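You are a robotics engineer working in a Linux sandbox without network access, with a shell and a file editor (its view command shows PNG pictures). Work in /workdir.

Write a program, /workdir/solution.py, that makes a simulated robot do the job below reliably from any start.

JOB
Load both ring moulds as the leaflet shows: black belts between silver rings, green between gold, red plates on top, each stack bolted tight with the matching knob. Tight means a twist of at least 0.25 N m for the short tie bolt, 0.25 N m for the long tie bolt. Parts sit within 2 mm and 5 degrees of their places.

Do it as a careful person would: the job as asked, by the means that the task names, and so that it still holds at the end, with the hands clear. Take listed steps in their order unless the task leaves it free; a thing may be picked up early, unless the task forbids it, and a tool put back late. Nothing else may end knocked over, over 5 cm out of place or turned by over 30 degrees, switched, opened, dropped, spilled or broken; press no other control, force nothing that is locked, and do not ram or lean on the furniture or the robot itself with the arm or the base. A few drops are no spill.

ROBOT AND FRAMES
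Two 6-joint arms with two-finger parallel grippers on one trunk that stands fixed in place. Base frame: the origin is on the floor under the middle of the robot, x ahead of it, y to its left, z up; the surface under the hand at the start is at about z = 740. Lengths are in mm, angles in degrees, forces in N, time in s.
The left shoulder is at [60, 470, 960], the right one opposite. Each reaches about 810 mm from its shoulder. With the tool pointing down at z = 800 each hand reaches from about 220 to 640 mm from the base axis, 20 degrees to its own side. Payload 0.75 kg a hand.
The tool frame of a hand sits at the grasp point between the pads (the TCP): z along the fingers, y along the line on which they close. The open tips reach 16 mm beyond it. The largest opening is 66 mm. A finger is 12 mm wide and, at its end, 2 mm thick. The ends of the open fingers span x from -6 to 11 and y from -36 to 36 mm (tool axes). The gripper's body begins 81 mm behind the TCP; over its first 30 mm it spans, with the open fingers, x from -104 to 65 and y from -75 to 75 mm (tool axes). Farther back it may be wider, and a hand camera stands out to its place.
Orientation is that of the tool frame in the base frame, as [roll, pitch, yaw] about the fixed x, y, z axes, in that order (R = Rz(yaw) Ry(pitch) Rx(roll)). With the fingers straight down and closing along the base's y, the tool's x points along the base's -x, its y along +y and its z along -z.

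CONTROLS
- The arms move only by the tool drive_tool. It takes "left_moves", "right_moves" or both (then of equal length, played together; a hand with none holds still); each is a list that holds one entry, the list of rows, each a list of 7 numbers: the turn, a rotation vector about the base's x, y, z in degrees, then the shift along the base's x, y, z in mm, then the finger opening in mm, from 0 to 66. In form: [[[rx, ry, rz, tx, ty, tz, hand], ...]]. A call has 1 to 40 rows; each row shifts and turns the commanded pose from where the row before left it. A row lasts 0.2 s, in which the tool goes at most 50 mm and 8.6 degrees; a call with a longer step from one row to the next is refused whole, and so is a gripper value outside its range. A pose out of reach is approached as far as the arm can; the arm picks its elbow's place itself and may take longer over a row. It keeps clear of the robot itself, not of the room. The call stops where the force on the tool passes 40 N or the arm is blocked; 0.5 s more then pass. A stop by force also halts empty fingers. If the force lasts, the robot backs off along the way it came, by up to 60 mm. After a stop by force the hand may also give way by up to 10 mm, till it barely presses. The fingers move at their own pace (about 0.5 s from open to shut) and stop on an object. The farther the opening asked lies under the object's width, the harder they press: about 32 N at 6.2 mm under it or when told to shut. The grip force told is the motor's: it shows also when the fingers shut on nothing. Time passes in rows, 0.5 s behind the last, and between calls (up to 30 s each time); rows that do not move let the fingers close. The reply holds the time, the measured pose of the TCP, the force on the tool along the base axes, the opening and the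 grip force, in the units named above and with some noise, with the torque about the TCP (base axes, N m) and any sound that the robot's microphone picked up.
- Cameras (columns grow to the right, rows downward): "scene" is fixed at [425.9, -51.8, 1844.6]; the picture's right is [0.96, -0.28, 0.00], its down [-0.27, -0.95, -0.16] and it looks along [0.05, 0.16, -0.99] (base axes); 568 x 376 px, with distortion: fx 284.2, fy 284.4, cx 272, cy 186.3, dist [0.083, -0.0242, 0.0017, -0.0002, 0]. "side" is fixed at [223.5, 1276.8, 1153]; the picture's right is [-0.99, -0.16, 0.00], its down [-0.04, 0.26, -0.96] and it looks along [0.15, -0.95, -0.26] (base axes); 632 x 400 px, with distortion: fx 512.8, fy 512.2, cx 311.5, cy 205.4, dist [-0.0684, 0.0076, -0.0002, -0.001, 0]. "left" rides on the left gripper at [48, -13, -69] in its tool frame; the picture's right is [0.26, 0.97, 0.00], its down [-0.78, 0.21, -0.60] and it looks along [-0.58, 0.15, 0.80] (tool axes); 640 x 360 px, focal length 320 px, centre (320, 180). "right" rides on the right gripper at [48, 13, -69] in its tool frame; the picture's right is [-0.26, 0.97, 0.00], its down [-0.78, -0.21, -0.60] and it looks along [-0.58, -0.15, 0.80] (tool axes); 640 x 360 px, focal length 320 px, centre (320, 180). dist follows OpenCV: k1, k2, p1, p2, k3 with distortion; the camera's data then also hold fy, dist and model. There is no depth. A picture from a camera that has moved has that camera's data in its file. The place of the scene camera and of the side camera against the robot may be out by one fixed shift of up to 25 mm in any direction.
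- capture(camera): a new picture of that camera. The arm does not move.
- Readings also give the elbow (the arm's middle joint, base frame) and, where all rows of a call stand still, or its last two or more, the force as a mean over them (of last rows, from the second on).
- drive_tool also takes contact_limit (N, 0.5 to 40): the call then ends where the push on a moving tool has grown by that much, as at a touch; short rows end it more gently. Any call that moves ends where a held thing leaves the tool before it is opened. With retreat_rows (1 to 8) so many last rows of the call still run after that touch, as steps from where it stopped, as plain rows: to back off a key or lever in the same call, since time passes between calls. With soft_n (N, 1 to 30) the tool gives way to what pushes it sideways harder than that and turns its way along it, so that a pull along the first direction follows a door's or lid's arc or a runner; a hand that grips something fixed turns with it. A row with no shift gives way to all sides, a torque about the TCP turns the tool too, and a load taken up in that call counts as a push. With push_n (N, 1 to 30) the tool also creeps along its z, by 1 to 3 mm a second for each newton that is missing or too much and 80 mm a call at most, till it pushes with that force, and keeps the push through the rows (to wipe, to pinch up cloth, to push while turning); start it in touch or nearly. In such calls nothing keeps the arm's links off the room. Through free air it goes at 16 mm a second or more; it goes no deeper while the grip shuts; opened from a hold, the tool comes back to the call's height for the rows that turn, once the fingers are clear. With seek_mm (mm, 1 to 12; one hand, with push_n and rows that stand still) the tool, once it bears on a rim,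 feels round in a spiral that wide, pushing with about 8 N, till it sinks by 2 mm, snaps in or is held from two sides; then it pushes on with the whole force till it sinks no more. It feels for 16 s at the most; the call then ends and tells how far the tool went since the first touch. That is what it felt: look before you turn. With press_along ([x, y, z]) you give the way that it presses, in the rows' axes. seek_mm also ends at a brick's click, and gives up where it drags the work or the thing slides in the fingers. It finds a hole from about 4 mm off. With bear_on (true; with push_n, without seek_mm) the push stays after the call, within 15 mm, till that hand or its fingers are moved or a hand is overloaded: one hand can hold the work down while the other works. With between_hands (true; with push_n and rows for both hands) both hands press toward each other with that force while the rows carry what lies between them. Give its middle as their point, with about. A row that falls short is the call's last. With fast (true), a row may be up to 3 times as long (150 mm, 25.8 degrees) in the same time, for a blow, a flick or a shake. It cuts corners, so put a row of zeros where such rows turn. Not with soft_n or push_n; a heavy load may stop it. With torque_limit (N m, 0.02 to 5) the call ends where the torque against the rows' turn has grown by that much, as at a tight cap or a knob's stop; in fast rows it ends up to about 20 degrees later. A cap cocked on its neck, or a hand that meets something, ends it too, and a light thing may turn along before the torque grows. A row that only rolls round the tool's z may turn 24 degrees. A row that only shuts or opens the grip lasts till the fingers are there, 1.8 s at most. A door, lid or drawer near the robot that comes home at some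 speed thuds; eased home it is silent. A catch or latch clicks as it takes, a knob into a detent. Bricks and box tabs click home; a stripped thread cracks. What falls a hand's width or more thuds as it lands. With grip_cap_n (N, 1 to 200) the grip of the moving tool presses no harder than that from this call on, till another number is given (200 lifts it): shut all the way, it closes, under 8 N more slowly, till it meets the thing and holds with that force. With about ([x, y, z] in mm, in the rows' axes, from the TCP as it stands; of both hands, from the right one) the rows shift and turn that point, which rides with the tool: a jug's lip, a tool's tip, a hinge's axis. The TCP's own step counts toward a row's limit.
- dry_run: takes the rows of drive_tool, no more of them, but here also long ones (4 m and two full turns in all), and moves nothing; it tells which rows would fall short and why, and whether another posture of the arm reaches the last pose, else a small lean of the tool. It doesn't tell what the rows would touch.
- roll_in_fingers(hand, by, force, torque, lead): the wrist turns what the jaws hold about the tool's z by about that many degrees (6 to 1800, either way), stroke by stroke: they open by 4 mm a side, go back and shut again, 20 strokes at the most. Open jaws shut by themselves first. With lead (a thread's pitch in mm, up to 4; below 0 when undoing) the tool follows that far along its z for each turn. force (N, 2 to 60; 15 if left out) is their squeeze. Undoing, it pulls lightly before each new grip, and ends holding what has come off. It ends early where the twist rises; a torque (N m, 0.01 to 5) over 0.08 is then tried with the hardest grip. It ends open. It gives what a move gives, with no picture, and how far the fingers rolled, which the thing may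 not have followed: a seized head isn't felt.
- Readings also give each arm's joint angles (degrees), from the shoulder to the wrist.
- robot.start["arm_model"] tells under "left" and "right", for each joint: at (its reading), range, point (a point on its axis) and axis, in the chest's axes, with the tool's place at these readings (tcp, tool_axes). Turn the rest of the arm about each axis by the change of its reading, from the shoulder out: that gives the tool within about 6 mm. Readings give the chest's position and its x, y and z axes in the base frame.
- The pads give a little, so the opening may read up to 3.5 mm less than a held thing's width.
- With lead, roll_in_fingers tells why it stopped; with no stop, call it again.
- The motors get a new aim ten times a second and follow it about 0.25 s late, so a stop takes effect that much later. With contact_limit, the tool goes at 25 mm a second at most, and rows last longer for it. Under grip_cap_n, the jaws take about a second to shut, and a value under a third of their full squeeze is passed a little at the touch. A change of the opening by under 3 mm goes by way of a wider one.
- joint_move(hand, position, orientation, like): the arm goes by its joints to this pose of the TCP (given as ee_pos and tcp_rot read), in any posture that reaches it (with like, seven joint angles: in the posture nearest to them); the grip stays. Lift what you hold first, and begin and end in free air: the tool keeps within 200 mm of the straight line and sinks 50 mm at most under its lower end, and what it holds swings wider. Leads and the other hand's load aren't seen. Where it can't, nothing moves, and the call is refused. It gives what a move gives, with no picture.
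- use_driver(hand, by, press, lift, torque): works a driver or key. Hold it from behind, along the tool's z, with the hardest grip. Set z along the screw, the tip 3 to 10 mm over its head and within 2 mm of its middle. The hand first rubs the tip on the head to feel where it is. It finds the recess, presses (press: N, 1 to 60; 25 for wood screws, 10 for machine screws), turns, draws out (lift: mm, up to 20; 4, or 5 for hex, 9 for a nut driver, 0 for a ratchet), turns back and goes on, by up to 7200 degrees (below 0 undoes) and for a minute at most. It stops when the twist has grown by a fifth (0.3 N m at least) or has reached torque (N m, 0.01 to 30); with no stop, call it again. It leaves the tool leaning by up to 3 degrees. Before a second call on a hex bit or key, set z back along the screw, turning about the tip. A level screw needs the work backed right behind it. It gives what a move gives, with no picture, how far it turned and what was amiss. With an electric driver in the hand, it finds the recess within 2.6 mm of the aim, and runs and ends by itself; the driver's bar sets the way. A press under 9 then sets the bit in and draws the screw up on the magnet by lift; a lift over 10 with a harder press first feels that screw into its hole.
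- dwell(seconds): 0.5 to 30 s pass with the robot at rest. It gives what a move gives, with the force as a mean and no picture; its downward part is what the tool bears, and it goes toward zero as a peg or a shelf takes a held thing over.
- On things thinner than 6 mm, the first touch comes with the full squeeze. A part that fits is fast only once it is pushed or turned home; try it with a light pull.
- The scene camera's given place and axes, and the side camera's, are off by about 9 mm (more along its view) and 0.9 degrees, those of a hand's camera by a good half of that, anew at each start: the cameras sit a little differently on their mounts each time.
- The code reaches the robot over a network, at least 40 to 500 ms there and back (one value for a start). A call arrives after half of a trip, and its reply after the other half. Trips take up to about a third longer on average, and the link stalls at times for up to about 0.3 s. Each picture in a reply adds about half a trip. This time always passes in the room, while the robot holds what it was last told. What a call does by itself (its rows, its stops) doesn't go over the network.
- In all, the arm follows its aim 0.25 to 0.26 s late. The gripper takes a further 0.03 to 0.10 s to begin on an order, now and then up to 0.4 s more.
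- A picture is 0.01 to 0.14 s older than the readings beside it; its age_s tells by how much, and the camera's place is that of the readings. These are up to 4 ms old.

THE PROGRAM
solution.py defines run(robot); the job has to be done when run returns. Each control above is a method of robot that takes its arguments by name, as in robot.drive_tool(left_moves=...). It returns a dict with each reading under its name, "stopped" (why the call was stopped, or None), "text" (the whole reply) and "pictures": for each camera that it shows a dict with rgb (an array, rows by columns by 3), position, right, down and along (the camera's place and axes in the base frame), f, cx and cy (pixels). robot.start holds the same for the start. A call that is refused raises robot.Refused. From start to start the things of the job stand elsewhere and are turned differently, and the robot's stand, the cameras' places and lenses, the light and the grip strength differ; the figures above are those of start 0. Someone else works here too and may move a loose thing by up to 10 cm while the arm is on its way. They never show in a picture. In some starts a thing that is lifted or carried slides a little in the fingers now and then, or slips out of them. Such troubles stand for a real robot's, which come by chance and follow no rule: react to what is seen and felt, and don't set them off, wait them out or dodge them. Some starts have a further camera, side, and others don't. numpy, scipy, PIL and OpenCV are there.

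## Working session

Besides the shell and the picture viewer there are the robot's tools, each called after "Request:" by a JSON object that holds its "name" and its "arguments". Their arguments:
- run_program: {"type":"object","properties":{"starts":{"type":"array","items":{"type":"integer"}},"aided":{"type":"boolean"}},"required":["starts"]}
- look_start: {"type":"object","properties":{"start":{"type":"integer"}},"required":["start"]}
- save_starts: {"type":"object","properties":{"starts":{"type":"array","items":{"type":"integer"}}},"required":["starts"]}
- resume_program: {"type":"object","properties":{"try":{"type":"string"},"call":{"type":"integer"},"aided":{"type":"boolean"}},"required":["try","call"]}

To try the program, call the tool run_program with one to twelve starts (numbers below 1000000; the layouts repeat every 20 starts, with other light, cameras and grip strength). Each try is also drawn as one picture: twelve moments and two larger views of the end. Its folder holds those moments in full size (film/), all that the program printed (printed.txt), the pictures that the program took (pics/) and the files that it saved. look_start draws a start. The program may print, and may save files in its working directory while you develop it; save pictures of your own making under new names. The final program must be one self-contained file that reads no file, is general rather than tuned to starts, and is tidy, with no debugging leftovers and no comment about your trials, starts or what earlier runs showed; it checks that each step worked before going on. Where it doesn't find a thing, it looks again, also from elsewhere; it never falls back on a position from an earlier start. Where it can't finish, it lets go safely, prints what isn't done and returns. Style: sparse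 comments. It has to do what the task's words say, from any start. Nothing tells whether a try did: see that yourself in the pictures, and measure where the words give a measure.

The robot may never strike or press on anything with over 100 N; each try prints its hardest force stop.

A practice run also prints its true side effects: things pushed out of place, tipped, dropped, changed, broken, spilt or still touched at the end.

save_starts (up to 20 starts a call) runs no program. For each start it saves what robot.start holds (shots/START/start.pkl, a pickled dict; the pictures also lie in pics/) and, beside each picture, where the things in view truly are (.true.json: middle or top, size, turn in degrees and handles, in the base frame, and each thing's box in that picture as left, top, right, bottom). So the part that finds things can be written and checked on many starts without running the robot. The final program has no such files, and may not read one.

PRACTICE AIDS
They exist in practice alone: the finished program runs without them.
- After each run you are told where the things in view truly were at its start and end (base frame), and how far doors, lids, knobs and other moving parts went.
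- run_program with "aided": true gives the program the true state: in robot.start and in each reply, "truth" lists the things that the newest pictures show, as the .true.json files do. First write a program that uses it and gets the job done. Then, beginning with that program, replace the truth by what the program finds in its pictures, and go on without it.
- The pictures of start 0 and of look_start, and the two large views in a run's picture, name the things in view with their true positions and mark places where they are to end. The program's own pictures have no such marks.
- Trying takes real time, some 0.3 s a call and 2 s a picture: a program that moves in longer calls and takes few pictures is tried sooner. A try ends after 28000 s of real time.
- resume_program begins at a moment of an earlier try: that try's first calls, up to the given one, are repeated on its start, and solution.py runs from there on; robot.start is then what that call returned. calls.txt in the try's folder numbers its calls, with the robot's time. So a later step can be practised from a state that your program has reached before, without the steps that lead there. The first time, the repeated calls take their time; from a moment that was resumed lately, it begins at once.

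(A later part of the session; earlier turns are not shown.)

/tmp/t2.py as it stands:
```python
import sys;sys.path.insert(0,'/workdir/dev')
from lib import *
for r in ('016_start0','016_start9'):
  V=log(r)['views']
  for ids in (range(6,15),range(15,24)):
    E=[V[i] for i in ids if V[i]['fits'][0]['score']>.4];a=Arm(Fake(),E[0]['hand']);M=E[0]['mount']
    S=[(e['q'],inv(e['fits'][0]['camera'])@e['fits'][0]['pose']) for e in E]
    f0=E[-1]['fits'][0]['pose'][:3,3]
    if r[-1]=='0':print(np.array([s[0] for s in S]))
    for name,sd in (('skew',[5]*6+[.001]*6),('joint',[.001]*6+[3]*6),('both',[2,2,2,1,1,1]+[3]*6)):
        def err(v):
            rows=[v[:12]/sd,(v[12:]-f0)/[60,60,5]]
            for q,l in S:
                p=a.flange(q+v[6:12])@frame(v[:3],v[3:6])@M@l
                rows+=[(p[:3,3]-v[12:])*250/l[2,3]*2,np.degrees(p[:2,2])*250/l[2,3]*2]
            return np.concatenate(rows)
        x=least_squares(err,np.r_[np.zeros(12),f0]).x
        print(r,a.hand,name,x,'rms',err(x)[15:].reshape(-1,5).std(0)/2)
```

```bash
cd /workdir; sed -n 1,400p src/d_job.py
```

```text
# ---------------------------------------------------------------- the job

FOOT = TABLE + 16
PARKED = (-25, 300, 20)
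STROKE = 25
TIGHT = 0.25
BLOCKED = 350
LAID_OUT, LAID_IN = 58, -50


@dataclass(eq=False)
class Mould:
    ring: Kind
    belt: Kind
    bolt: Bolt
    foot: np.ndarray = None
    socket: np.ndarray = None
    arm: Arm = None
    tilt: float = 0
    top: np.ndarray = None
    top_kind: Kind = None

    def seat(self, kind):
        """Where the frame of the next part belongs."""
        return self.top + UP * (5.8 if kind.soft else PLATE.height if kind is self.bolt else self.ring.height - 6.5)


@dataclass(eq=False)
class Part:
    kind: Kind
    pose: np.ndarray
    fallen: bool = False

    @property
    def place(self):
        return self.pose[:3, 3]


class Job:
    def __init__(self, robot):
        self.robot = robot
        self.arms = [Arm(robot, "left"), Arm(robot, "right")]
        self.moulds = [Mould(SILVER, BLACK, SHORT), Mould(GOLD, GREEN, LONG)]
        self.parts = []
        self.misses = []
        self.busy = None
        self.scene_error = np.eye(4)
        self.bare = 0

    # ---- moving about

    def posts(self):
        """Tall things, as (place, radius, top)."""
        stacks = [(m.top, 30, m.top[2] + m.top_kind.height) for m in self.moulds if m.top is not None]
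        return stacks + [(m.socket, 20, m.socket[2] + m.bolt.height) for m in self.moulds if m.socket is not None]

    @staticmethod
    def overlap(points, posts, margin):
        """How far points would have to rise to be over all posts."""
        return max((top - points[norm((points - place)[:, :2], axis=1) < radius + margin, 2].min(initial=1e4)
                    for place, radius, top in posts), default=-1e4)

    def way(self, arm, stations, step):
        """Postures from station to station, and the wrist's height at each that clears what stands there."""
        load = [carry(arm.grip, circle(r, z, 12)) for r, z in arm.held.profile] if arm.held else []
        shape = np.vstack([hand_points(max(arm.gap, arm.opening)), *load])
        track = stations[:1] + [q for a, b in zip(stations, stations[1:]) for q in line(a, b, step)]
        clouds = [carry(arm.tool(q), shape) for q in track]
        need = np.array([polar(q)[2] + max(0, TABLE + 34 - c[:, 2].min(), self.overlap(c, self.posts(), 25) + 12)
                         for q, c in zip(track, clouds)])
        return track, np.minimum(np.maximum.accumulate(need), np.maximum.accumulate(need[::-1])[::-1])

    def travel(self, arm, goal):
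        """Go to a posture, no higher than it takes. A load goes round tall things rather than over them."""
        if self.busy is not arm:
            self.park()
        self.busy, speed = arm, 30 if arm.held else 40
        ways = [self.way(arm, [arm.q, goal], speed / 3)]
        ends = polar(arm.q), polar(goal)
        _, reach, height = np.minimum(*ends)[:3]
        for inward in (0, 70) if arm.held else ():
            corners = [joints([u[0], max(reach - inward, 180), height, *u[3:]]) for u in ends]
            ways.append(self.way(arm, [arm.q, *corners, goal], speed / 3))
        lowest = min(need.min() for _, need in ways)
        track, need = min(ways, key=lambda way: (way[1] - lowest + 15).sum())
        level = np.array([polar(q)[2] for q in track])
        keep = [*range(0, len(track) - 1, 3), len(track) - 1]
        corners = [raised(track[i], need[max(i - 3, 0):i + 4].max() - level[i]) for i in keep]
        path = line(arm.q, corners[0], 15) + corners[:1] if need[:4].max() > level[0] + 15 else []
        for a, b in zip(corners, corners[1:]):
            path += line(a, b, speed + 5)
        if need[-4:].max() > level[-1] + 1:
            path += line(corners[-1], goal, 20)
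        arm.follow(path, hold=3)
        if norm((arm.tool() - arm.tool(goal))[:3, 3]) > 8:
            dbg('ANCHOR', (arm.tool() - arm.tool(goal))[:3, 3], polar(goal))
            arm.anchor(goal)

    def park(self):
        if self.busy:
            self.travel(self.busy, self.busy.aloft(*PARKED))
            self.busy.anchor()
        self.busy = None

    def is_hidden(self, point, arm, q):
        """Whether something tall stands between a hand's camera and the surroundings of a point."""
        rays = np.linspace((arm.tool(q) @ arm.mount)[:3, 3], point + circle(16, 0, 8), 24).reshape(-1, 3)
        return self.overlap(rays, [post for post in self.posts() if norm((post[0] - point)[:2]) > 45], 6) > 0

    def look_at(self, arm, point, tilt, back, swing=None):
        """A picture that shows a point just under the fingertips, so far beyond them; from elsewhere if need be."""
        postures = []
        for side, more in product((swing, None, 35, -35), (*range(0, 40, 4), *range(-4, -32, -4))):
            grip = fingertips(tilt + more)
            grip[:3, 3] += unit(grip[:3, 3] - arm.mount[:3, 3]) * [1, 0, 1] * back
            q = arm.solve(point, grip, side)
            if q is None:
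                continue
            postures.append(q)
            if not self.is_hidden(point, arm, q) and self.overlap(carry(arm.tool(q), hand_points(66)), self.posts(), 0) < 0:
                postures = [q]
                break
        if not postures:
            raise Trouble(f"the {arm.hand} camera cannot be turned to {np.round(point).tolist()}")
        if len(postures) > 1 or side != swing or more: dbg('   LOOK', len(postures), side, more)
        arm.opening = 66
        self.travel(arm, postures[0])
        return arm.look()

    # ---- finding things

    def scene(self):
        self.park()
        view = View(self.robot.capture(camera="scene")["pictures"]["scene"])
        view.camera = self.scene_error @ view.camera
        self.bare = np.maximum(self.bare, view.colour("table"))
        return view

    def sweep(self, arm):
        """Pictures of an arm's side of the table from its own camera."""
        arm.opening = 66
        views = []
        for turn in (10, 28, 46):
            self.travel(arm, arm.aloft(turn, 400, -3))
            views.append(arm.look())
        return views

    def note(self, views, bare=0.55):
        """List the parts that lie on the table."""
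        self.parts = [p for p in self.parts if p.fallen]
        for view in views:
            for kind in LOOSE:
                for place in view.spot(kind, BENCH, 560, bare):
                    taken = [p.place for p in self.parts] + [post[0] for post in self.posts()]
                    if all(norm((place - other)[:2]) > 45 for other in taken):
                        self.parts.append(Part(kind, frame(place)))
        dbg(len(self.parts), *[f'{p.kind.colour}{p.place[:2].round()}' for p in self.parts])

    def find_fixtures(self, views):
        feet = [[p for view in views for p in view.spot(m.ring, BENCH + UP * (FOOT - TABLE), 560, ground="black")]
                for m in self.moulds]
        pairs = [(a, b) for a in feet[0] for b in feet[1] if 80 < norm(a - b) < 140]
        for mould, foot in zip(self.moulds, pairs[0] if pairs else ()):
            mould.foot, mould.top, mould.top_kind = foot, foot, mould.ring
            places = [p for view in views for p in view.spot_knob(mould.bolt, BENCH, 560)]
            mould.socket = next((p for p in places if all(norm((p - f)[:2]) > 110 for f in pairs[0])), None)
        return all(m.socket is not None for m in self.moulds)

    def calibrate(self, arm, mould):
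        """Learn how far the joints truly lie from their readings, by looking at a mould from several sides."""
        sights, first = [], np.r_[mould.foot, np.zeros(12)]
        x = first

        def errors(v):
            rows = [(v - first) / [60, 60, 1, 0.5, 0.7, 1, 5, 5, 5, 1.5, 1.5, 1.5, 0.5, 0.5, 0.5]]
            for q, local in sights:
                pose = arm.flange(q + v[3:9]) @ frame(v[9:12], v[12:]) @ arm.mount @ local
                rows.append(np.r_[pose[:3, 3] - v[:3], np.degrees(pose[:2, 2])] * 500 / local[2, 3])
            return np.concatenate(rows)

        for back, tilt, swing, aside in ((190, 12, 0, 0), (120, 12, 0, 35), (100, 15, 35, 0), (100, 30, 22, 0),
                                         (110, 22, 0, -35), (100, 15, -35, 0), (100, 30, -22, 0), (90, 40, None, 0),
                                         (50, 32, None, 0)):
            point = x[:3] + UP * 22 + np.cross(UP, arm.outward(x[:3])) * aside
            view = self.look_at(arm, point, tilt, back, swing)
            guesses = [frame(p) for p in [x[:3], *view.spot(mould.ring, x[:3], 50, ground="black")]]
            pose, score = view.fit(mould.ring, guesses, (10, 10, 12), 6)
            if score > 0.4:
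                sights.append((arm.q - arm.offset, inv(view.camera) @ pose))
                x = least_squares(errors, x, loss="soft_l1").x
                arm.offset, arm.skew, mould.top = x[3:9], frame(x[9:12], x[12:]), x[:3]
                arm.read(arm.reply)
        dbg('cal', x, errors(x)[15:].std() / 2)
        if len(sights) < 4:
            raise Trouble(f"the {arm.hand} camera does not make out the {mould.ring.colour} mould")
        mould.arm, mould.foot = arm, x[:3]
        for mould.tilt in range(24, 56, 2):
            q = arm.solve(mould.foot + UP * 10, fingertips(mould.tilt))
            if q is not None and q[1] < 68.5 and q[2] > np.interp(mould.tilt, [26, 42], [52, 33]):
                break

    def prepare(self):
        for arm in self.arms * 2:
            if arm.command is None:
                with suppress(self.robot.Refused):
                    arm.jump(arm.aloft(*PARKED))
        if any(arm.command is None for arm in self.arms):
            raise Trouble("the arms cannot be moved aside")
        views = [self.scene()]
        for arm in self.arms:
            own = self.sweep(arm)
            arm.mount = fit_mount(own, arm.mount)
            views += own
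        if not self.find_fixtures(views[:1]) and not self.find_fixtures(views):
            raise Trouble("the moulds and their bolts are not to be seen")
        rough = np.mean([m.foot for m in self.moulds], 0)
        for arm, mould in zip(self.arms, sorted(self.moulds, key=lambda m: -m.foot[1])):
            self.calibrate(arm, mould)
            self.inspect(mould)
            dbg('mould', mould.foot, mould.tilt, norm((mould.foot - arm.shoulder)[:2]))
        self.scene_error = frame((np.mean([m.foot for m in self.moulds], 0) - rough) * [1, 1, 0])
        for mould in self.moulds:
            mould.socket = carry(self.scene_error, mould.socket)
        self.note([self.scene()])

    def inspect(self, mould, behind=()):
        """Look at the top of a stack, and note anew where it is."""
        view = self.look_at(mould.arm, mould.top + UP * (mould.top_kind.height + 6), mould.tilt, 30)
        pose, score = view.fit(mould.top_kind, [frame(mould.top)], (4, 4, 3), behind=behind)
        if score > 0.55:
            mould.top = pose[:3, 3]
        return view

    def find_fallen(self, kind, near):
        """Search round a place, from several sides, for a part that has come down there, and list it."""
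        TAG[0] = 'hunt ' + kind.colour
        ground, found = np.r_[near[:2], TABLE], []
        others = [p.place for p in self.parts if p.kind.colour == kind.colour] + [m.foot for m in self.moulds]
        stacks = [column(m.top + UP * 12, 24) for m in self.moulds]
        tops = [m.top + UP * (m.top_kind.height - drop) for m in self.moulds for drop in (2, 10)
                if norm((m.top - ground)[:2]) < 60]
        arms = [arm for arm in self.arms if norm(ground - arm.shoulder) < 760]
        for arm, swing in product(sorted(arms, key=lambda a: norm(ground - a.shoulder)), (0, 30, -30)):
            view = self.look_at(arm, ground + UP * 35, 10, 150, swing)
            for side in filter(None, (kind, kind.reverse)):
                fits = view.hunt(side, [ground, ground + UP * 11], 80, 180, others, stacks), view.hunt(side, tops, 24, 37)
                found += [(Part(side, pose, fallen=True), score) for pose, score in fits
                          if self.is_loose(side, pose) and view.tint(side, pose) > 0.25]
            if best(found)[1] > 0.6:
                break
        part, score = best(found)
        if score < (0.35 if isinstance(kind, Bolt) else 0.45 if kind.soft else 0.52):
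            return False
        dbg('FOUND', part.kind.name, part.place, lean(part.pose), score)
        self.parts.append(part)
        return True

    def find_stray(self, kind):
        """Search for a part wherever something lies that isn't listed, and round the moulds."""
        known = [p.place for p in self.parts] + [place for place, _, _ in self.posts()]
        places = self.scene().strays(self.bare, known)[:4] + [m.foot for m in self.moulds]
        dbg('strays', *places)
        return any(self.find_fallen(kind, place) for place in places)

    def is_loose(self, kind, pose):
        """Whether a pose is not that of a part which has been stacked."""
        return pose is not None and not any(
            norm((pose[:3, 3] - m.top)[:2]) < 10 and pose[2, 3] < m.top[2] + (0 if kind.soft else 6) for m in self.moulds)

    def doubt(self, part):
        """How often a part could not be taken where it is."""
        return sum(kind is part.kind and norm((place - part.place)[:2]) < 30 for kind, place in self.misses)

    # ---- handling loose parts

    def grasp_cost(self, arm, part, q, opening=None):
        """How near the hand comes to other things, and the arm to its limits, when it takes a part so."""
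        if q is None:
            return np.inf
        others = [post for post in self.posts() if post[2] > part.place[2] + 12]
        others += [(p.place, 26, p.place[2] + p.kind.height) for p in self.parts if p is not part]
        a, b = [m.foot for m in self.moulds]
        others += [(a + t * (b - a), 44, FOOT - 4) for t in np.linspace(-0.2, 1.2, 5)]
        cloud = carry(arm.tool(q), hand_points(opening or part.kind.opening))
        cost = sum(20 * (self.overlap(cloud, others, m) > -m / 2) for m in (-8, -4, 0, 4, 8, 12))
        body = cloud[hand_points(0)[:, 2] < -20]
        cost += 5 * max(0, self.overlap(body, others, 0)) + 12 * self.is_hidden(part.place, arm, q)
        cost += 100 * (cloud[:, 2].min() < min(TABLE, part.place[2]) - 2) + 20 * max(0, TABLE + 6 - body[:, 2].min())
        return cost + 4 * max(0, 42 - q[2]) + 10 * max(0, q[1] - 68)

    def grasp_plan(self, arm, part, tilt):
        """(cost, grip, swing) of the best way to take a part at this tilt."""
        plans = []
        for side, swing in product((1, -1) if part.kind.soft else (1,), (None, 20, -20, 35, -35, 55, -55)):
            grip = part.kind.grip(tilt, side * arm.side)
            cost = self.grasp_cost(arm, part, arm.solve(part.place, grip, swing, part.pose[:3, 2]))
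            plans.append((cost + abs(swing or 0) / 4 + (side < 0), grip, swing))
            if plans[-1][0] < 5:
                break
        return min(plans, key=lambda plan: plan[0])

    def locate(self, part, pose, score):
        if score < 0.35:
            self.parts.remove(part)
            raise Trouble(f"the {part.kind.name} is not where it was")
        part.pose = pose if lean(pose) > 3 else upright(pose)

    def seize(self, arm, part, grip):
        arm.shut()
        dbg('   gap', arm.gap, arm.reply[arm.hand + '_grip_force'])
        if not arm.grips(part.kind):
            raise Trouble(f"the fingers missed the {part.kind.name}")
        arm.held, arm.grip = part.kind, grip
        self.parts = [p for p in self.parts if p is not part]

    def pick(self, arm, part, tilt):
        kind = part.kind
        TAG[0] = 'pick ' + kind.colour
        view = self.look_at(arm, part.place + UP * 12, min(tilt, 28), 60, (None, 30, -30)[self.doubt(part) % 3])
        guesses = [part.pose] + [frame(p) for p in view.spot(kind, part.place, 26)[:1]]
        pose, score = view.fit(kind, guesses, (9, 9, 7), 4)
        if kind.reverse and score < 0.65:
            other, better = view.fit(kind.reverse, guesses, (9, 9, 7), 4)
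            if better > max(score + 0.1, 0.5):
                part.kind, part.pose, part.fallen = kind.reverse, other, True
                raise Trouble(f"the {kind.name} lies the other way up")
        self.locate(part, pose, score)
        cost, grip, swing = self.grasp_plan(arm, part, tilt)
        dbg(arm.hand, 'pick', kind.name, part.place, 'tilt', tilt, 'cost', cost, swing, 't', arm.reply['clock'])
        if cost > BLOCKED:
            raise Trouble(f"the {arm.hand} hand does not get at the {kind.name}")
        axis, arm.opening = part.pose[:3, 2], kind.opening
        self.travel(arm, arm.reach(part.place + axis * 15, grip, swing, axis))
        pose, score = arm.look().fit(kind, [part.pose], (4, 4, 3))
        if score > 0.45 or score < 0.2 and not self.is_hidden(part.place, arm, arm.q):
            self.locate(part, pose, score)
        arm.settle(part.place + UP * 0.3, grip, swing, (1.5, 1.5, 0.8), axis=axis)
        self.seize(arm, part, grip)

    @staticmethod
    def regard(arm):
        """See how the held part lies in the fingers. Gives by how much that has changed."""
        kind, view = arm.held, arm.look()
        if not arm.grips(kind):
            raise Trouble(f"the {kind.name} is no longer held as it was")
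        pose, score = view.fit(kind, [arm.tool() @ arm.grip], (3, 3, 2), 6)
        if score < 0.55:
            slid = [arm.tool() @ frame(FINGERTIP, (0, a, 0)) @ inv(frame(FINGERTIP)) @ arm.grip for a in range(-28, 29, 7)]
            other, better = view.fit(kind, slid, (9, 9, 9), 8)
            if better > max(score + 0.1, 0.3):
                pose = other
            elif score < 0.25:
                return 0
        grip = inv(arm.tool()) @ pose
        if kind.soft and lean(grip, arm.grip[:3, 2]) < 6:
            grip[:3, :3] = arm.grip[:3, :3]
        change, arm.grip = norm((grip - arm.grip)[:3, 3]), grip
        return change

    def free_spot(self, *holds):
        """A bare place on the table with room for hands, each given as (arm, tilt)."""
        grid, share = self.scene().chart(BENCH, 560)
        crowding = np.float32(3000 * np.maximum(0, 0.99 - share("table", 0, 48, 1)))
        for place, _, _ in self.posts():
            crowding += 3 * np.maximum(0, 115 - norm((grid - place)[..., :2], axis=-1))
        cost, wrists = crowding + 0.2 * np.maximum(0, 400 - grid[..., 0]) + 0.02 * abs(grid[..., 1]), []
        for arm, tilt in holds:
            wrists.append(norm((grid - arm.shoulder)[..., :2], axis=-1) - 215 * np.sin(np.radians(tilt)))
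            for place, _, _ in self.posts():
                cost += 3 * np.maximum(0, 95 - norm((grid - 70 * arm.outward(grid) - place)[..., :2], axis=-1))
            for behind in (95,) if tilt > 50 else (-50, -140) if tilt < -30 else ():
                cost += 0.3 * sample(crowding, (grid - behind * arm.outward(grid) - grid[0, 0])[..., 1::-1] / 2)
        far, near = np.max(wrists, 0), np.min(wrists, 0)
        cost += np.maximum(far, 483) + 10 * np.maximum(0, far - 570) + 2 * np.maximum(0, 290 - near)
        dbg('free', cost.min(), grid[np.unravel_index(cost.argmin(), cost.shape)])
        return grid[np.unravel_index(cost.argmin(), cost.shape)]

    def set_down(self, arm, spot):
        TAG[0] = 'relay'
        part = Part(arm.held, frame(spot), fallen=arm.held not in LOOSE)
        self.travel(arm, arm.reach(spot + UP * 18, arm.grip))
        arm.follow(line(arm.q, arm.reach(spot - UP * 5, arm.grip), 8), learn=False)
        arm.release(part.kind.opening)
        self.parts.append(part)
        arm.rise(18)
        return part

    def hand_on(self, part, taker):
        """Set a part down where the taker, an (arm, tilt), can get at it."""
        giver = min(product(self.arms, range(-8, 60, 4)),
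                    key=lambda hold: self.grasp_plan(hold[0], part, hold[1])[0] + abs(hold[1] - 24) / 2)
        spot = self.free_spot(giver, taker)
        self.pick(giver[0], part, giver[1])
        return self.set_down(giver[0], spot)

    def turn_over(self, arm, part):
        """Swing an upturned part by its rim till it leans the right way, and let it settle on the table."""
        if self.grasp_plan(arm, part, LAID_OUT)[0] > 4 or norm(part.place - arm.shoulder) < 450:
            part = self.hand_on(part, (arm, LAID_OUT))
        spot, grip = self.free_spot((arm, LAID_IN)), frame(part.kind.pinch, (0, 180 + LAID_IN, 0))
```

```bash
cd /workdir; sed -n 400,800p src/d_job.py
```

```text
        spot, grip = self.free_spot((arm, LAID_IN)), frame(part.kind.pinch, (0, 180 + LAID_IN, 0))
        self.pick(arm, part, LAID_OUT)
        TAG[0] = 'turn over'
        self.travel(arm, arm.reach(spot + UP * 48, grip))
        arm.settle(spot + UP * 31, grip, None, (6, 6, 1.5), 2, learn=False)
        arm.release(66)
        arm.rise(50)
        self.find_fallen(part.kind.reverse, spot)

    def topple_plan(self, part, arm, sense):
        """(cost, arm, frame at the fingertips, start, end) of a push against a standing part."""
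        kind, tilt = part.kind, np.interp(norm((part.place - arm.shoulder)[:2]), [560, 730], [16, 48])
        if kind.soft:
            touch = carry(part.pose, UP * kind.height / 2) + UP * 22
            way = sense * unit(part.pose[:3, 2] * [1, 1, 0])
        else:
            touch = part.place + UP * (kind.length - 17)
            way = sense * np.cross(UP, arm.outward(part.place)) - UP / 4
        grip = frame(PADS, (0, 180 + tilt, 0))
        track = touch + np.outer([-36, 0, 20 if kind.soft else 80], way)
        cost = max(self.grasp_cost(arm, part, arm.solve(point, grip), 4) for point in track)
        return cost + tilt, arm, grip, track[0], track[-1]

    def topple(self, part):
        """Tip over a belt that stands on its tread, or a bolt on its knob. Gives the place where it falls."""
        TAG[0] = 'topple'
        plans = [self.topple_plan(part, arm, sense) for arm in self.arms for sense in (1, -1)]
        cost, arm, grip, start, end = min(plans, key=lambda plan: plan[0])
        dbg(arm.hand, 'shove', cost, start, end)
        self.parts.remove(part)
        if cost > BLOCKED:
            raise Trouble(f"no hand gets at the {part.kind.name}")
        arm.opening = 4
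        self.travel(arm, arm.reach(start + UP * 35, grip))
        arm.follow(line(arm.q, arm.reach(start, grip), 8), learn=False)
        arm.follow(line(arm.q, arm.reach(end, grip), 5), learn=False)
        arm.rise(40)
        return end

    def choose(self, mould, kind):
        """The part of a kind that is best taken next; looks about for it if need be."""
        def listed(doubts=np.inf):
            return [p for p in self.parts if kind in (p.kind, p.kind.reverse) and self.doubt(p) < doubts]

        if not listed():
            self.note([self.scene()])
        if not listed(2) and not self.find_stray(kind):
            self.note([self.scene(), *self.sweep(self.arms[0]), *self.sweep(self.arms[1])], 0.45)
        if not listed():
            raise Trouble(f"no {kind.name} is to be seen")
        return min(listed(), key=lambda p: (min(self.grasp_plan(mould.arm, p, mould.tilt)[0], 50) + p.place[0] / 100
                                            + 100 * (self.doubt(p) - p.fallen)))

    def fetch(self, mould, kind):
        arm = mould.arm
        for _ in range(4):
            part = self.choose(mould, kind)
            try:
                if kind.soft and lean(part.pose) > 55:
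                    self.find_fallen(kind, self.topple(part))
                elif part.kind is not kind:
                    self.turn_over(arm, part)
                else:
                    if self.grasp_plan(arm, part, mould.tilt)[0] > 30 or self.doubt(part):
                        part = self.hand_on(part, (arm, mould.tilt))
                    return self.pick(arm, part, mould.tilt)
            except Trouble:
                if not any(a.held for a in self.arms):
                    self.misses.append((part.kind, part.place))
                raise
        raise Trouble(f"the {kind.name} does not come to lie flat")

    def recover(self):
        """Get the working hand clear after a trouble. Gives the place where it lost what it held."""
        arm, lost = self.busy, None
        if arm is None:
            return None
        if arm.held and arm.gap < 1.5:
            lost, arm.held = (arm.tool() @ arm.grip)[:3, 3], None
        if not arm.held:
            arm.opening = min(66, arm.gap + 14)
        with suppress(Trouble):
            arm.rise(90)
        arm.anchor()
        return lost

    # ---- stacking

    def place(self, mould):
        arm, kind = mould.arm, mould.arm.held
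        TAG[0] = 'place ' + kind.colour
        seat = mould.seat(kind)
        self.travel(arm, arm.reach(seat + UP * (26 if kind.soft else 18), arm.grip))
        self.regard(arm)
        for _ in range(3):
            if kind.soft:
                arm.settle(seat + UP * max(5, 15.5 - kind.height), arm.grip, None, (0.6, 0.6, 1.2), 8)
                if self.regard(arm) < 1.3:
                    break
            else:
                arm.settle(seat + UP * 10, arm.grip, None, (1.5, 1.5, 2.5), 4)
                if arm.settle(seat - UP, arm.grip, None, (2, 2, 2), 2, learn=False)[2] < 3.5:
                    break
                self.regard(arm)
        arm.release(kind.opening)
        arm.rise(22)

    def nudge(self, mould, pose):
        """Ease a belt that has caught on the core into its groove: shift it from outside, or press it down."""
        arm, seat = mould.arm, mould.seat(mould.belt)
        grip, aside = fingertips(mould.tilt), (pose[:3, 3] - seat) * [1, 1, 0]
        top = seat + UP * mould.belt.height
        arm.opening = 66 if norm(aside) > 2.5 else 49
        self.travel(arm, arm.reach(top + aside + UP * 18, grip))
        if arm.opening == 66:
            arm.settle(seat + aside + UP * 2, grip, tries=3, learn=False)
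            arm.release(54)
            arm.settle(seat - 2 * unit(aside) + UP * 2, grip, None, (0.6, 0.6, 2), 3, learn=False)
            arm.release(66)
        else:
            arm.settle(top + aside + UP * 8, grip, None, (1.5, 1, 3), 3)
            pressed = arm.reach(top + aside - UP * 6, grip)
            rubbed = arm.reach(top - 2 * unit(pose[:3, 2] * [1, 1, 0]) - UP * 10, grip)
            arm.follow(line(arm.q, pressed, 5) + [pressed] + line(pressed, rubbed, 1.5), learn=False)
        arm.rise(28)

    def is_seated(self, mould, kind):
        TAG[0] = 'check ' + kind.colour
        if not kind.soft:
            seat = mould.seat(kind)
            view = self.look_at(mould.arm, seat + UP * (kind.height + 6), mould.tilt, 30)
            pose, score = view.fit(kind, [frame(seat)], (5, 5, 6), 5)
            if score < 0.45 or lean(pose) > 2.5 or (abs(pose[:3, 3] - seat) > [3.5, 3.5, 2.5]).any():
                return False
            mould.top, mould.top_kind = pose[:3, 3], kind
            return True
        for nudges_left in range(6, -1, -1):
            view = self.inspect(mould, [(kind.profile, frame(mould.seat(kind)))])
            seat, core = mould.seat(kind), [(mould.ring.profile, frame(mould.top))]
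            fits = [view.fit(kind, [frame(seat)], (1, 1, 1), 6, core),
                    view.hunt(kind, [seat, seat + UP * 7], 12, 25, behind=core)]
            pose, score = best((p, s) for p, s in fits if s and -2.5 < p[2, 3] - seat[2] < 14 and view.tint(kind, p) > 0.5)
            if score < 0.45:
                return False
            miss = pose[:3, 3] - seat
            if lean(pose) < 2.2 and norm(miss) < 2.2:
                return True
            if nudges_left:
                dbg('NUDGE', miss, lean(pose))
                self.nudge(mould, pose)
        return False

    def stack(self, mould, kind):
        """Put the next part on a mould, and go on till it is seen to sit there."""
        last_seen, was_over_stack = None, False
        for attempt in range(12):
            try:
                if attempt:
                    dbg('RETRY', last_seen)
                    self.put_back()
                    if was_over_stack and self.is_seated(mould, kind):
                        return
                    if last_seen is not None:
                        self.find_fallen(kind, last_seen)
                    self.note([self.scene()])
                self.fetch(mould, kind)
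                was_over_stack = True
                self.place(mould)
                last_seen = mould.top
                if self.is_seated(mould, kind):
                    return
            except Trouble as trouble:
                dbg('TROUBLE', trouble)
                last_seen = self.recover()
        raise Trouble(f"no {kind.name} could be seated")

    def put_back(self, but=None):
        """Put what the hands hold on the table."""
        for arm in self.arms:
            if arm.held and arm is not but:
                tilt = lean(arm.grip, -UP)
                if isinstance(arm.held, Bolt):
                    self.lay_down(arm, self.free_spot((arm, tilt - LYING)))
                else:
                    self.set_down(arm, self.free_spot((arm, tilt)))

    # ---- bolting

    @staticmethod
    def bolt_grip(mould, stations):
        """The least tilted hold on the knob that reaches these points, each at its swing."""
        for tilt in range(20, 62, 2):
            grip = mould.bolt.grip(tilt)
            postures = [mould.arm.solve(point, grip, swing) for point, swing in stations]
            if all(q is not None and q[2] > np.interp(tilt, [34, 46], [46, 36]) for q in postures):
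                break
        dbg('bolt tilt', tilt)
        return grip

    @staticmethod
    def see_knob(view, bolt, near, span, sunk):
        """The pose of a standing bolt whose shaft is hidden from so far under its hub, or None."""
        guesses = [frame(near, UP * turn) for turn in range(0, 60, 10)]
        pose, score = view.fit(bolt, guesses, span, 3, [column(near - UP * sunk, 16 + span[0])])
        return pose if score > 0.4 else None

    def take_standing(self, mould, near):
        """Take a bolt by its knob if it stands near a place."""
        arm, bolt = mould.arm, mould.bolt
        TAG[0] = 'take bolt'
        clear = UP * (bolt.length + 22)
        grip = self.bolt_grip(mould, [(mould.seat(bolt) + clear, None), (near + clear, None)])
        knob = self.see_knob(self.look_at(arm, near + UP * 17, 15, 90), bolt, near, (27, 27, 9), 18)
        if knob is not None:
            self.travel(arm, arm.reach(knob[:3, 3] + UP * 26, grip))
            knob = self.see_knob(arm.look(), bolt, knob[:3, 3], (5, 5, 4), 18)
        if knob is not None:
            arm.settle(knob[:3, 3], grip)
            self.seize(arm, Part(bolt, knob), grip)
            arm.rise(bolt.length + 5)

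    def knob_plan(self, arm, part, tilt, askew):
        """(cost, arm, level frame at the knob, slant to the shaft) for taking a lying bolt at this tilt."""
        knob = carry(part.pose, part.kind.grip_at)
        axis = carry(frame(turn=UP * (askew - bearing(arm.outward(knob)))), part.pose[:3, 2])
        along = fingertips(tilt)[2, :3]
        across, grip = unit(np.cross(axis, along)), frame(part.kind.pinch)
        grip[:3, :3] = np.cross(across, along), across, along
        cost = self.grasp_cost(arm, part, arm.solve(knob, grip, 0))
        slant = np.degrees(np.arccos(-along @ axis))
        return cost + abs(askew) + (40 + abs(tilt)) * (slant > 50), arm, grip, slant

    def take_lying(self, mould, part):
        """Take a fallen bolt by its knob; or lay it down with its tip toward the shoulder, so that this can be done."""
        bolt = part.kind
        TAG[0] = 'lying bolt'
        holds = [(mould.arm, -35, 0), *product(self.arms, range(-12, 61, 12), (0, 12, -12))]
        cost, arm, grip, slant = min((self.knob_plan(a, part, tilt, askew) for a, tilt, askew in holds),
                                     key=lambda plan: plan[0] + 30 * (plan[1] is not mould.arm))
        dbg(arm.hand, 'lying', part.place, part.pose[:3, 2], 'cost', cost, 'slant', slant)
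        self.parts.remove(part)
        if cost > BLOCKED:
            raise Trouble(f"no hand gets at the {bolt.name}")
        ready = arm is mould.arm and slant <= 50
        spot = None if ready else self.free_spot((arm, slant - LYING), (mould.arm, -35 * (arm is mould.arm)))
        arm.opening = bolt.opening
        self.travel(arm, arm.reach(carry(part.pose, bolt.grip_at) + UP * 42, grip, 0))
        pose, score = arm.look().fit(bolt, [part.pose @ frame(turn=UP * turn) for turn in range(0, 60, 10)], (9, 9, 7), 5)
        if score < 0.25:
            raise Trouble(f"the {bolt.name} is not where it was")
        arm.settle(carry(pose, bolt.grip_at), grip, 0, (1.5, 1.5, 1.5))
        self.seize(arm, part, bolt.grip(slant))
        if not ready:
            self.lay_down(arm, spot)
        return spot

    def lay_down(self, arm, spot):
        tilt = max(lean(arm.grip, -UP) - LYING, LAID_IN)
        grip, swing = frame(PADS, (0, 180 + tilt, 0)), None if tilt > 12 else 0
        self.travel(arm, arm.reach(spot + UP * 40, grip, swing))
        arm.follow(line(arm.q, arm.reach(spot + UP * 15, grip, swing), 6), learn=False)
        arm.release(arm.held.opening)
        arm.rise(40)

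    def fetch_bolt(self, mould, last_seen):
        bolt = mould.bolt
        self.take_standing(mould, mould.socket)
        for _ in range(6):
            if mould.arm.held:
                return
            if not (last_seen is not None and self.find_fallen(bolt, last_seen) or self.find_stray(bolt)):
                break
            part = self.parts[-1]
            if lean(part.pose) < 20:
                self.take_standing(mould, self.parts.pop().place)
            else:
                last_seen = self.topple(part) if lean(part.pose) > 150 else self.take_lying(mould, part)
        raise Trouble(f"the {bolt.name} cannot be got hold of")

    def insert(self, mould):
        """Lower the held bolt through a stack, and let go."""
        arm, bolt, seat = mould.arm, mould.bolt, mould.seat(mould.bolt)
        TAG[0] = 'insert'
        self.regard(arm)
        self.travel(arm, arm.reach(seat + UP * (bolt.length + 20), arm.grip))
        for aside in (np.zeros(3), np.zeros(3), *circle(2, 0, 5)):
            self.regard(arm)
            arm.settle(seat + aside + UP * (bolt.length + 6), arm.grip, None, (0.7, 0.7, 2.5), 8)
            arm.follow(line(arm.q, raised(arm.q, -20), 4), learn=False)
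            dbg('   in', (arm.tool() @ arm.grip)[:3, 3] - seat - UP * bolt.length)
            if (arm.tool() @ arm.grip)[2, 3] < seat[2] + bolt.length - 6:
                arm.follow(line(arm.q, arm.reach(seat + UP * 2, arm.grip), 4), learn=False)
                dbg('   down', (arm.tool() @ arm.grip)[:3, 3] - seat)
                if (arm.tool() @ arm.grip)[2, 3] < seat[2] + bolt.length / 2:
                    return arm.release(bolt.opening)
            arm.rise(seat[2] + bolt.length + 10 - (arm.tool() @ arm.grip)[2, 3])
        raise Trouble(f"the {bolt.name} does not go into its stack")

    def is_inserted(self, mould):
        bolt, seat = mould.bolt, mould.seat(mould.bolt)
        view = self.look_at(mould.arm, seat + UP * 30, mould.tilt, 20)
        knob = self.see_knob(view, bolt, seat + UP * 2, (4, 4, 6), 2)
        return knob is not None and view.tint(bolt, knob) > 0.5

    @staticmethod
    def stroke(mould, centre, grip, press, limits):
        """Grip the knob and twist it once. Gives whether the twist reached its limit."""
        arm = mould.arm
        arm.follow(arm.arc(centre, grip, STROKE, 7), learn=False)
        arm.anchor()
        arm.settle(centre, grip, STROKE, (2, 3, 2), 3)
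        arm.shut()
        if arm.grips(mould.bolt):
            with suppress(Trouble):
                arm.send([arm.rest(q) for q in arm.arc(centre - UP * press, grip, -STROKE, 5)], **limits)
        stopped = arm.reply["stopped"] or ""
        dbg('   twist', arm.reply[arm.hand + "_moment"][2], 'gap', arm.gap, 'f', arm.reply[arm.hand + "_wrist_force"], stopped[:70])
        arm.release(mould.bolt.opening)
        return "torque" in stopped

    def tighten(self, mould):
        """Screw the knob down till the fingers slip on it. Gives whether it then stood a twist over the one asked."""
        arm, bolt, seat = mould.arm, mould.bolt, mould.seat(mould.bolt)
        TAG[0] = 'turn'
        grip = self.bolt_grip(mould, [(seat + UP * 4, STROKE + 2), (seat + UP * 4, -STROKE - 2)])
        arm.opening = bolt.opening
        self.travel(arm, arm.reach(seat + UP * 26, grip, 0))
        knob = self.see_knob(arm.look(), bolt, seat + UP * 2, (4, 4, 6), 2)
        if knob is not None:
            arm.settle(knob[:3, 3], grip, 0, (3, 3, 3), 2)
        stalls = 0
        for _ in range(100):
            if knob is None:
                raise Trouble(f"the {bolt.name} is not to be seen in its stack")
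            testing = stalls >= 9 and stalls % 3 == 0
            sink, press = ((0, 1), (2.5, 1), (0, 7))[stalls % 3]
            before, limits = knob, {"torque_limit": 1.15 * TIGHT} if testing else {}
            resisted = self.stroke(mould, knob[:3, 3] - UP * sink, grip, press, limits)
            knob = self.see_knob(arm.look(), bolt, before[:3, 3], (4, 4, 3), 1)
            if knob is None:
                continue
            turned = (bearing(before[:3, 0]) - bearing(knob[:3, 0]) + 3) % 60 - 3
            dbg('   stroke', knob[:3, 3] - seat, 'turned', turned, 'stalls', stalls, 'resisted', resisted)
            if turned < 1.2 * STROKE and knob[2, 3] < seat[2] + 1.5:
                stalls += 1
            if resisted and turned < 2 or stalls > 24:
                mould.top, mould.top_kind = knob[:3, 3], bolt
                arm.rise(40)
                return resisted
        raise Trouble(f"the {bolt.name} does not come tight")

    def fasten(self, mould):
        """Bolt a stack down. Gives whether the bolt has proved tight."""
        last_seen = None
        for attempt in range(6):
            try:
                self.put_back(but=mould.arm)
                if mould.arm.held or not (attempt and self.is_inserted(mould)):
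                    if not mould.arm.held:
                        self.fetch_bolt(mould, last_seen)
                    self.insert(mould)
                return self.tighten(mould)
            except Trouble as trouble:
                dbg('TROUBLE', trouble)
                last_seen = self.recover()
        raise Trouble(f"the {mould.bolt.name} could not be screwed down")

    def withdraw(self):
        """Put down what is held, and get the hands clear."""
        for step in (self.recover, self.put_back, self.recover, self.park):
            with suppress(Trouble, self.robot.Refused):
                step()


def run(robot):
    job = Job(robot)
    layers = [[m.belt, m.ring] * 3 + [m.belt, PLATE, m.bolt] for m in job.moulds]
    steps = [step for layer in zip(*layers) for step in zip(job.moulds, layer)]
    try:
        job.prepare()
        while steps:
            mould, kind = steps[0]
            if kind is not mould.bolt:
                job.stack(mould, kind)
            elif not job.fasten(mould):
                dbg('UNPROVED')
                print(f"The {kind.name} is screwed down, but the fingers slip before they prove it tight.")
            steps.pop(0)
        job.park()
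        dbg('DONE')
        print("Both moulds are loaded and bolted.")
    except (Trouble, robot.Refused) as trouble:
        dbg('FAILED', trouble)
        job.withdraw()
        print(f"Stopped: {trouble}. Not done:", ", ".join(f"{k.name} on the {m.ring.colour} mould" for m, k in steps))
```

```bash
cd /workdir; cat dev/t8.py; cat dev/t2.py; cat dev/hook.py; cat dev/res.py
```

```text
from t2 import *
import lib;lib.dbg=lambda *a:0
Arm.look=lambda s:None
job=mk('029_start103',0);L,R=job.arms;job.parts=[];m=job.moulds[0]
for x,y in ((540,-45),(590,5),(590,-45),(640,55),(640,5),(540,-95),(390,105),(440,155)):
    m.foot=m.top=np.array([x,y,756.]);m.top_kind=SILVER;g=job.moulds[1];g.foot=g.top=m.foot-[0,110,0];out=[]
    def T(name,f):
        try: r=f();out.append(f'{name}{"" if r is None else r}')
        except Trouble as e: out.append(name+' FAIL')
    n=0
    for back, tilt, swing, aside in ((190, 12, 0, 0), (120, 12, 0, 35), (100, 15, 35, 0), (100, 30, 22, 0),(110, 22, 0, -35), (100, 15, -35, 0), (100, 30, -22, 0), (90, 40, None, 0),(50, 32, None, 0)):
        try: job.look_at(L,m.foot+UP*22+np.cross(UP,L.outward(m.foot))*aside,tilt,back,swing);n+=1
        except Trouble: pass
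    for m.tilt in range(24,56,2):
        q=L.solve(m.foot+UP*10,fingertips(m.tilt))
        if q is not None and q[1]<68.5 and q[2]>np.interp(m.tilt,[26,42],[52,33]): break
    for k in (BLACK,SILVER,PLATE):
        T(k.colour,lambda:[L.reach(m.foot+UP*h,k.grip(m.tilt)) for h in (8,75)] and None)
    T('insp',lambda:job.look_at(L,m.foot+UP*75,m.tilt,30))
    m.top=m.foot+UP*50;m.top_kind=PLATE;s=m.seat(SHORT)
    gr=job.bolt_grip(m,[(s+UP*77,None)]);T('ins',lambda:[L.reach(s+UP*75,gr),round(lean(gr,-UP))][1])
    gr=job.bolt_grip(m,[(s+UP*4,27),(s+UP*4,-27)]);T('turn',lambda:[L.reach(s,gr,25),L.reach(s,gr,-25),L.reach(s,gr,0),L.reach(s+UP*26,gr,0),round(lean(gr,-UP))][-1])
    print(x,y,round(norm((m.foot-L.shoulder)[:2])),'views',n,'tilt',m.tilt,*out)
from lib import *
import json,time
def mk(run,step):
    S=log(run)['states'][step];job=Job(Fake());K={k.name:k for k in(*LOOSE,SHORT,LONG)};A={a.hand:a for a in job.arms}
    for a,s in zip(job.arms,S['arms']): a.__dict__.update(s);a.q=a.aloft(*PARKED)
    for m,s in zip(job.moulds,S['moulds']): m.__dict__.update(s);m.top_kind=K[m.top_kind];m.arm=A[m.arm]
    job.parts=[Part(K[k],p) for k,p in S['parts']];job.scene_error=S['err']
    F=sorted(glob.glob(f'/workdir/runs/{run}/pics/*_scene.png'),key=lambda f:abs(int(f.split('/')[-1].split('_')[0])-S['call']))
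    p=json.load(open(F[0][:-3]+'json'));p['rgb']=cv2.imread(F[0])[...,::-1]
    job.robot.capture=lambda camera:dict(pictures=dict(scene=p))
    return job
def follow(s,path,*a,**k): s.path=path;s.q=path[-1]
Arm.follow=follow;Arm.anchor=lambda s,q=None:0
if __name__=='__main__':
    job=mk('025_start14',6);L,R=job.arms
    def carry_(arm,kind,a,b,grip,g2=None):
        arm.held,arm.grip=kind,grip;arm.q=arm.reach(np.array(a,float),grip);job.busy=arm;arm.gap=kind.width;arm.opening=0;t=time.time()
        job.travel(arm,arm.reach(np.array(b,float),grip if g2 is None else g2));print(round(time.time()-t,2),*[(arm.tool(q)@grip)[:3,3].round() for q in arm.path]);arm.held=None
    carry_(R,SILVER,[528,-160,740],[376,4,758],SILVER.grip(24))
    print([m.top for m in job.moulds])
    carry_(R,GOLD,[456,-420,740],job.moulds[1].seat(GOLD)+UP*18,GOLD.grip(24))
    carry_(L,SILVER,[376,4,740],job.moulds[0].seat(SILVER)+UP*18,SILVER.grip(24))
    for run in ('025_start14','025_start8','025_start19'):
        job=mk(run,0);L,R=job.arms
        for h in ([(L,24),(R,24)],[(L,24),(L,58)],[(L,24),(R,58)],[(L,-50)],[(R,-50)],[(R,12),(R,-35)],[(R,12),(R,24)]):
            t=time.time();s=job.free_spot(*h);print('   ',[(a.hand,t_,norm((s-a.shoulder)[:2]).round()) for a,t_ in h],round(time.time()-t,2))
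    k=SILVER.reverse;a=job.free_spot((L,24),(L,58));b=job.free_spot((L,-50))
    carry_(L,k,a,b+UP*48,k.grip(58),frame(k.pinch,(0,130,0)));print(L.q)
    for pos in ([500,250],[540,130],[400,400]):
      for b in range(0,360,45):
        part=Part(SHORT,frame([*pos,756],UP*b)@frame(turn=(0,79,0)))
        holds = [(L, -35, 0), *product(job.arms, (-12, 0, 12, 24, 36), (0, 12, -12))];job.parts=[]
        (cost, arm, grip, slant),h = min(((job.knob_plan(a, part, tilt, askew),(tilt,askew)) for a, tilt, askew in holds),key=lambda plan: plan[0][0] + 30 * (plan[0][1] is not L))
        print(b,f'{cost:.0f}',arm.hand[0],h,f'{slant:.0f}',end=' | ')
      print()

import pickle as _pk, time as _tm
np.set_printoptions(precision=1,suppress=True,linewidth=200)
LOG=[];VIEWS=[];_F=open('dbg.txt','w')
def dbg(*a): print(*[round(float(x),2) if isinstance(x,(float,np.floating)) else x for x in a],file=_F,flush=True)
def _look(self):
    c=self.robot.capture(camera=self.hand);v=View(c['pictures'][self.hand],self);v.n=len(VIEWS)
    VIEWS.append(dict(hand=self.hand,q=self.q,gap=self.gap,jpg=cv2.imencode('.jpg',v.rgb,[1,97,cv2.IMWRITE_JPEG_SAMPLING_FACTOR,cv2.IMWRITE_JPEG_SAMPLING_FACTOR_444])[1],mount=self.mount,skew=self.skew,offset=self.offset,fits=[],clock=self.reply['clock'],truth=c.get('truth'),tag=TAG[0]));return v
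TAG=['']
Arm.look=_look
_fit=View.fit
def fit_(self,kind,guesses,*a,**k):
    p,s=_fit(self,kind,guesses,*a,**k)
    VIEWS[self.n]['fits'].append(dict(kind=kind.name,pose=p,score=s,guess=guesses[0],camera=self.camera,at=self.project(carry(p,self.outline(kind,p,k.get('behind',a[2] if len(a)>2 else ()))[0])).astype(np.float32)))
    dbg(f'   v{self.n}',kind.name,p[:3,3],'d',(p-guesses[0])[:3,3],'lean',np.degrees(p[:2,2]),'sc',s);return p,s
View.fit=fit_
_hunt=View.hunt
def hunt_(self,kind,grounds,*a,**k):
    p,s=_hunt(self,kind,grounds,*a,**k)
    if p is not None:
        VIEWS[self.n]['fits'].append(dict(kind=kind.name,pose=p,score=s,args=(grounds,a,k),camera=self.camera,at=self.project(carry(p,self.outline(kind,p)[0])).astype(np.float32)))
        dbg(f'   v{self.n} hunt',kind.name,p[:3,3],'lean',np.degrees(p[:2,2]),'sc',s,'tint',self.tint(kind,p))
    return p,s
View.hunt=hunt_
STATES=[];NC=[0]
class _R:
    def __init__(s,r): s.r=r;s.start=r.start;s.Refused=r.Refused
    def __getattr__(s,k):
        def f(**a): NC[0]+=1;return getattr(s.r,k)(**a)
        return f
def _state(job):
    return dict(call=NC[0],arms=[{k:getattr(a,k) for k in('mount','skew','offset','trim','command','opening')} for a in job.arms],busy=job.busy and job.busy.hand,err=job.scene_error,
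      moulds=[dict(foot=m.foot,socket=m.socket,tilt=m.tilt,top=m.top,top_kind=m.top_kind.name,arm=m.arm.hand) for m in job.moulds],parts=[(p.kind.name,p.pose) for p in job.parts])
def _wrap(f):
    def g(job,m,*a): STATES.append(_state(job));dbg('STEP',len(STATES)-1,m.ring.colour,*[k.name for k in a],'call',NC[0]);return f(job,m,*a)
    return g
Job.stack=_wrap(Job.stack);Job.fasten=_wrap(Job.fasten)
_follow=Arm.follow
def follow_(self,path,*a,**k):
    q0=self.q;t=self.trim;r=_follow(self,path,*a,**k);LOG.append(dict(hand=self.hand,q0=q0,path=path,q1=self.q,trim=t,a=a,k=k,tag=TAG[0],gap=self.gap));return r
Arm.follow=follow_
_settle=Arm.settle
def settle_(self,point,*a,**k):
    n=len(LOG);m=_settle(self,point,*a,**k);dbg('   settle',point,'miss',m,'calls',len(LOG)-n);return m
Arm.settle=settle_
_run=run
def run(robot):
    try: _run(_R(robot))
    finally: _pk.dump(dict(views=VIEWS,moves=LOG,states=STATES),open('log.pkl','wb'));dbg('cpu',_tm.process_time())
# res.py RUN STEP expfile : writes /tmp/exp.py = state + restore() + expfile, and builds
import sys,pickle,base64,os
S=pickle.load(open(f'/workdir/runs/{sys.argv[1]}/log.pkl','rb'))['states'][int(sys.argv[2])]
def plain(o):
    import numpy as np
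    if isinstance(o,np.ndarray): return ('arr',o.tolist())
    if isinstance(o,dict): return {k:plain(v) for k,v in o.items()}
    if isinstance(o,(list,tuple)): return [plain(v) for v in o]
    if isinstance(o,np.generic): return o.item()
    return o
open('/tmp/exp.py','w').write(f'''
_S={plain(S)!r}
def _un(o):
    if isinstance(o,tuple): return np.array(o[1])
    if isinstance(o,dict): return {{k:_un(v) for k,v in o.items()}}
    if isinstance(o,list): return [_un(v) for v in o]
    return o
def restore(robot,jump=True):
    S=_un(_S);st=dict(robot.dwell(seconds=.5))
    st['pictures']={{c:robot.capture(camera=c)['pictures'][c] for c in('left','right')}}
    robot.start=st;job=Job(robot);K={{k.name:k for k in(*LOOSE,SHORT,LONG)}};A={{a.hand:a for a in job.arms}}
    for a,s in zip(job.arms,S['arms']):
        a.__dict__.update(s);a.read(st)
        if jump: a.opening=a.gap;a.jump(a.q)
    for m,s in zip(job.moulds,S['moulds']):
        m.__dict__.update(s);m.top_kind=K[m.top_kind];m.arm=A[m.arm]
    job.parts=[Part(K[k],p) for k,p in S['parts']];job.busy=A.get(S['busy']);job.scene_error=S['err']
    return job
'''+open(sys.argv[3]).read())
os.system('sh /workdir/dev/build.sh /tmp/exp.py')
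```

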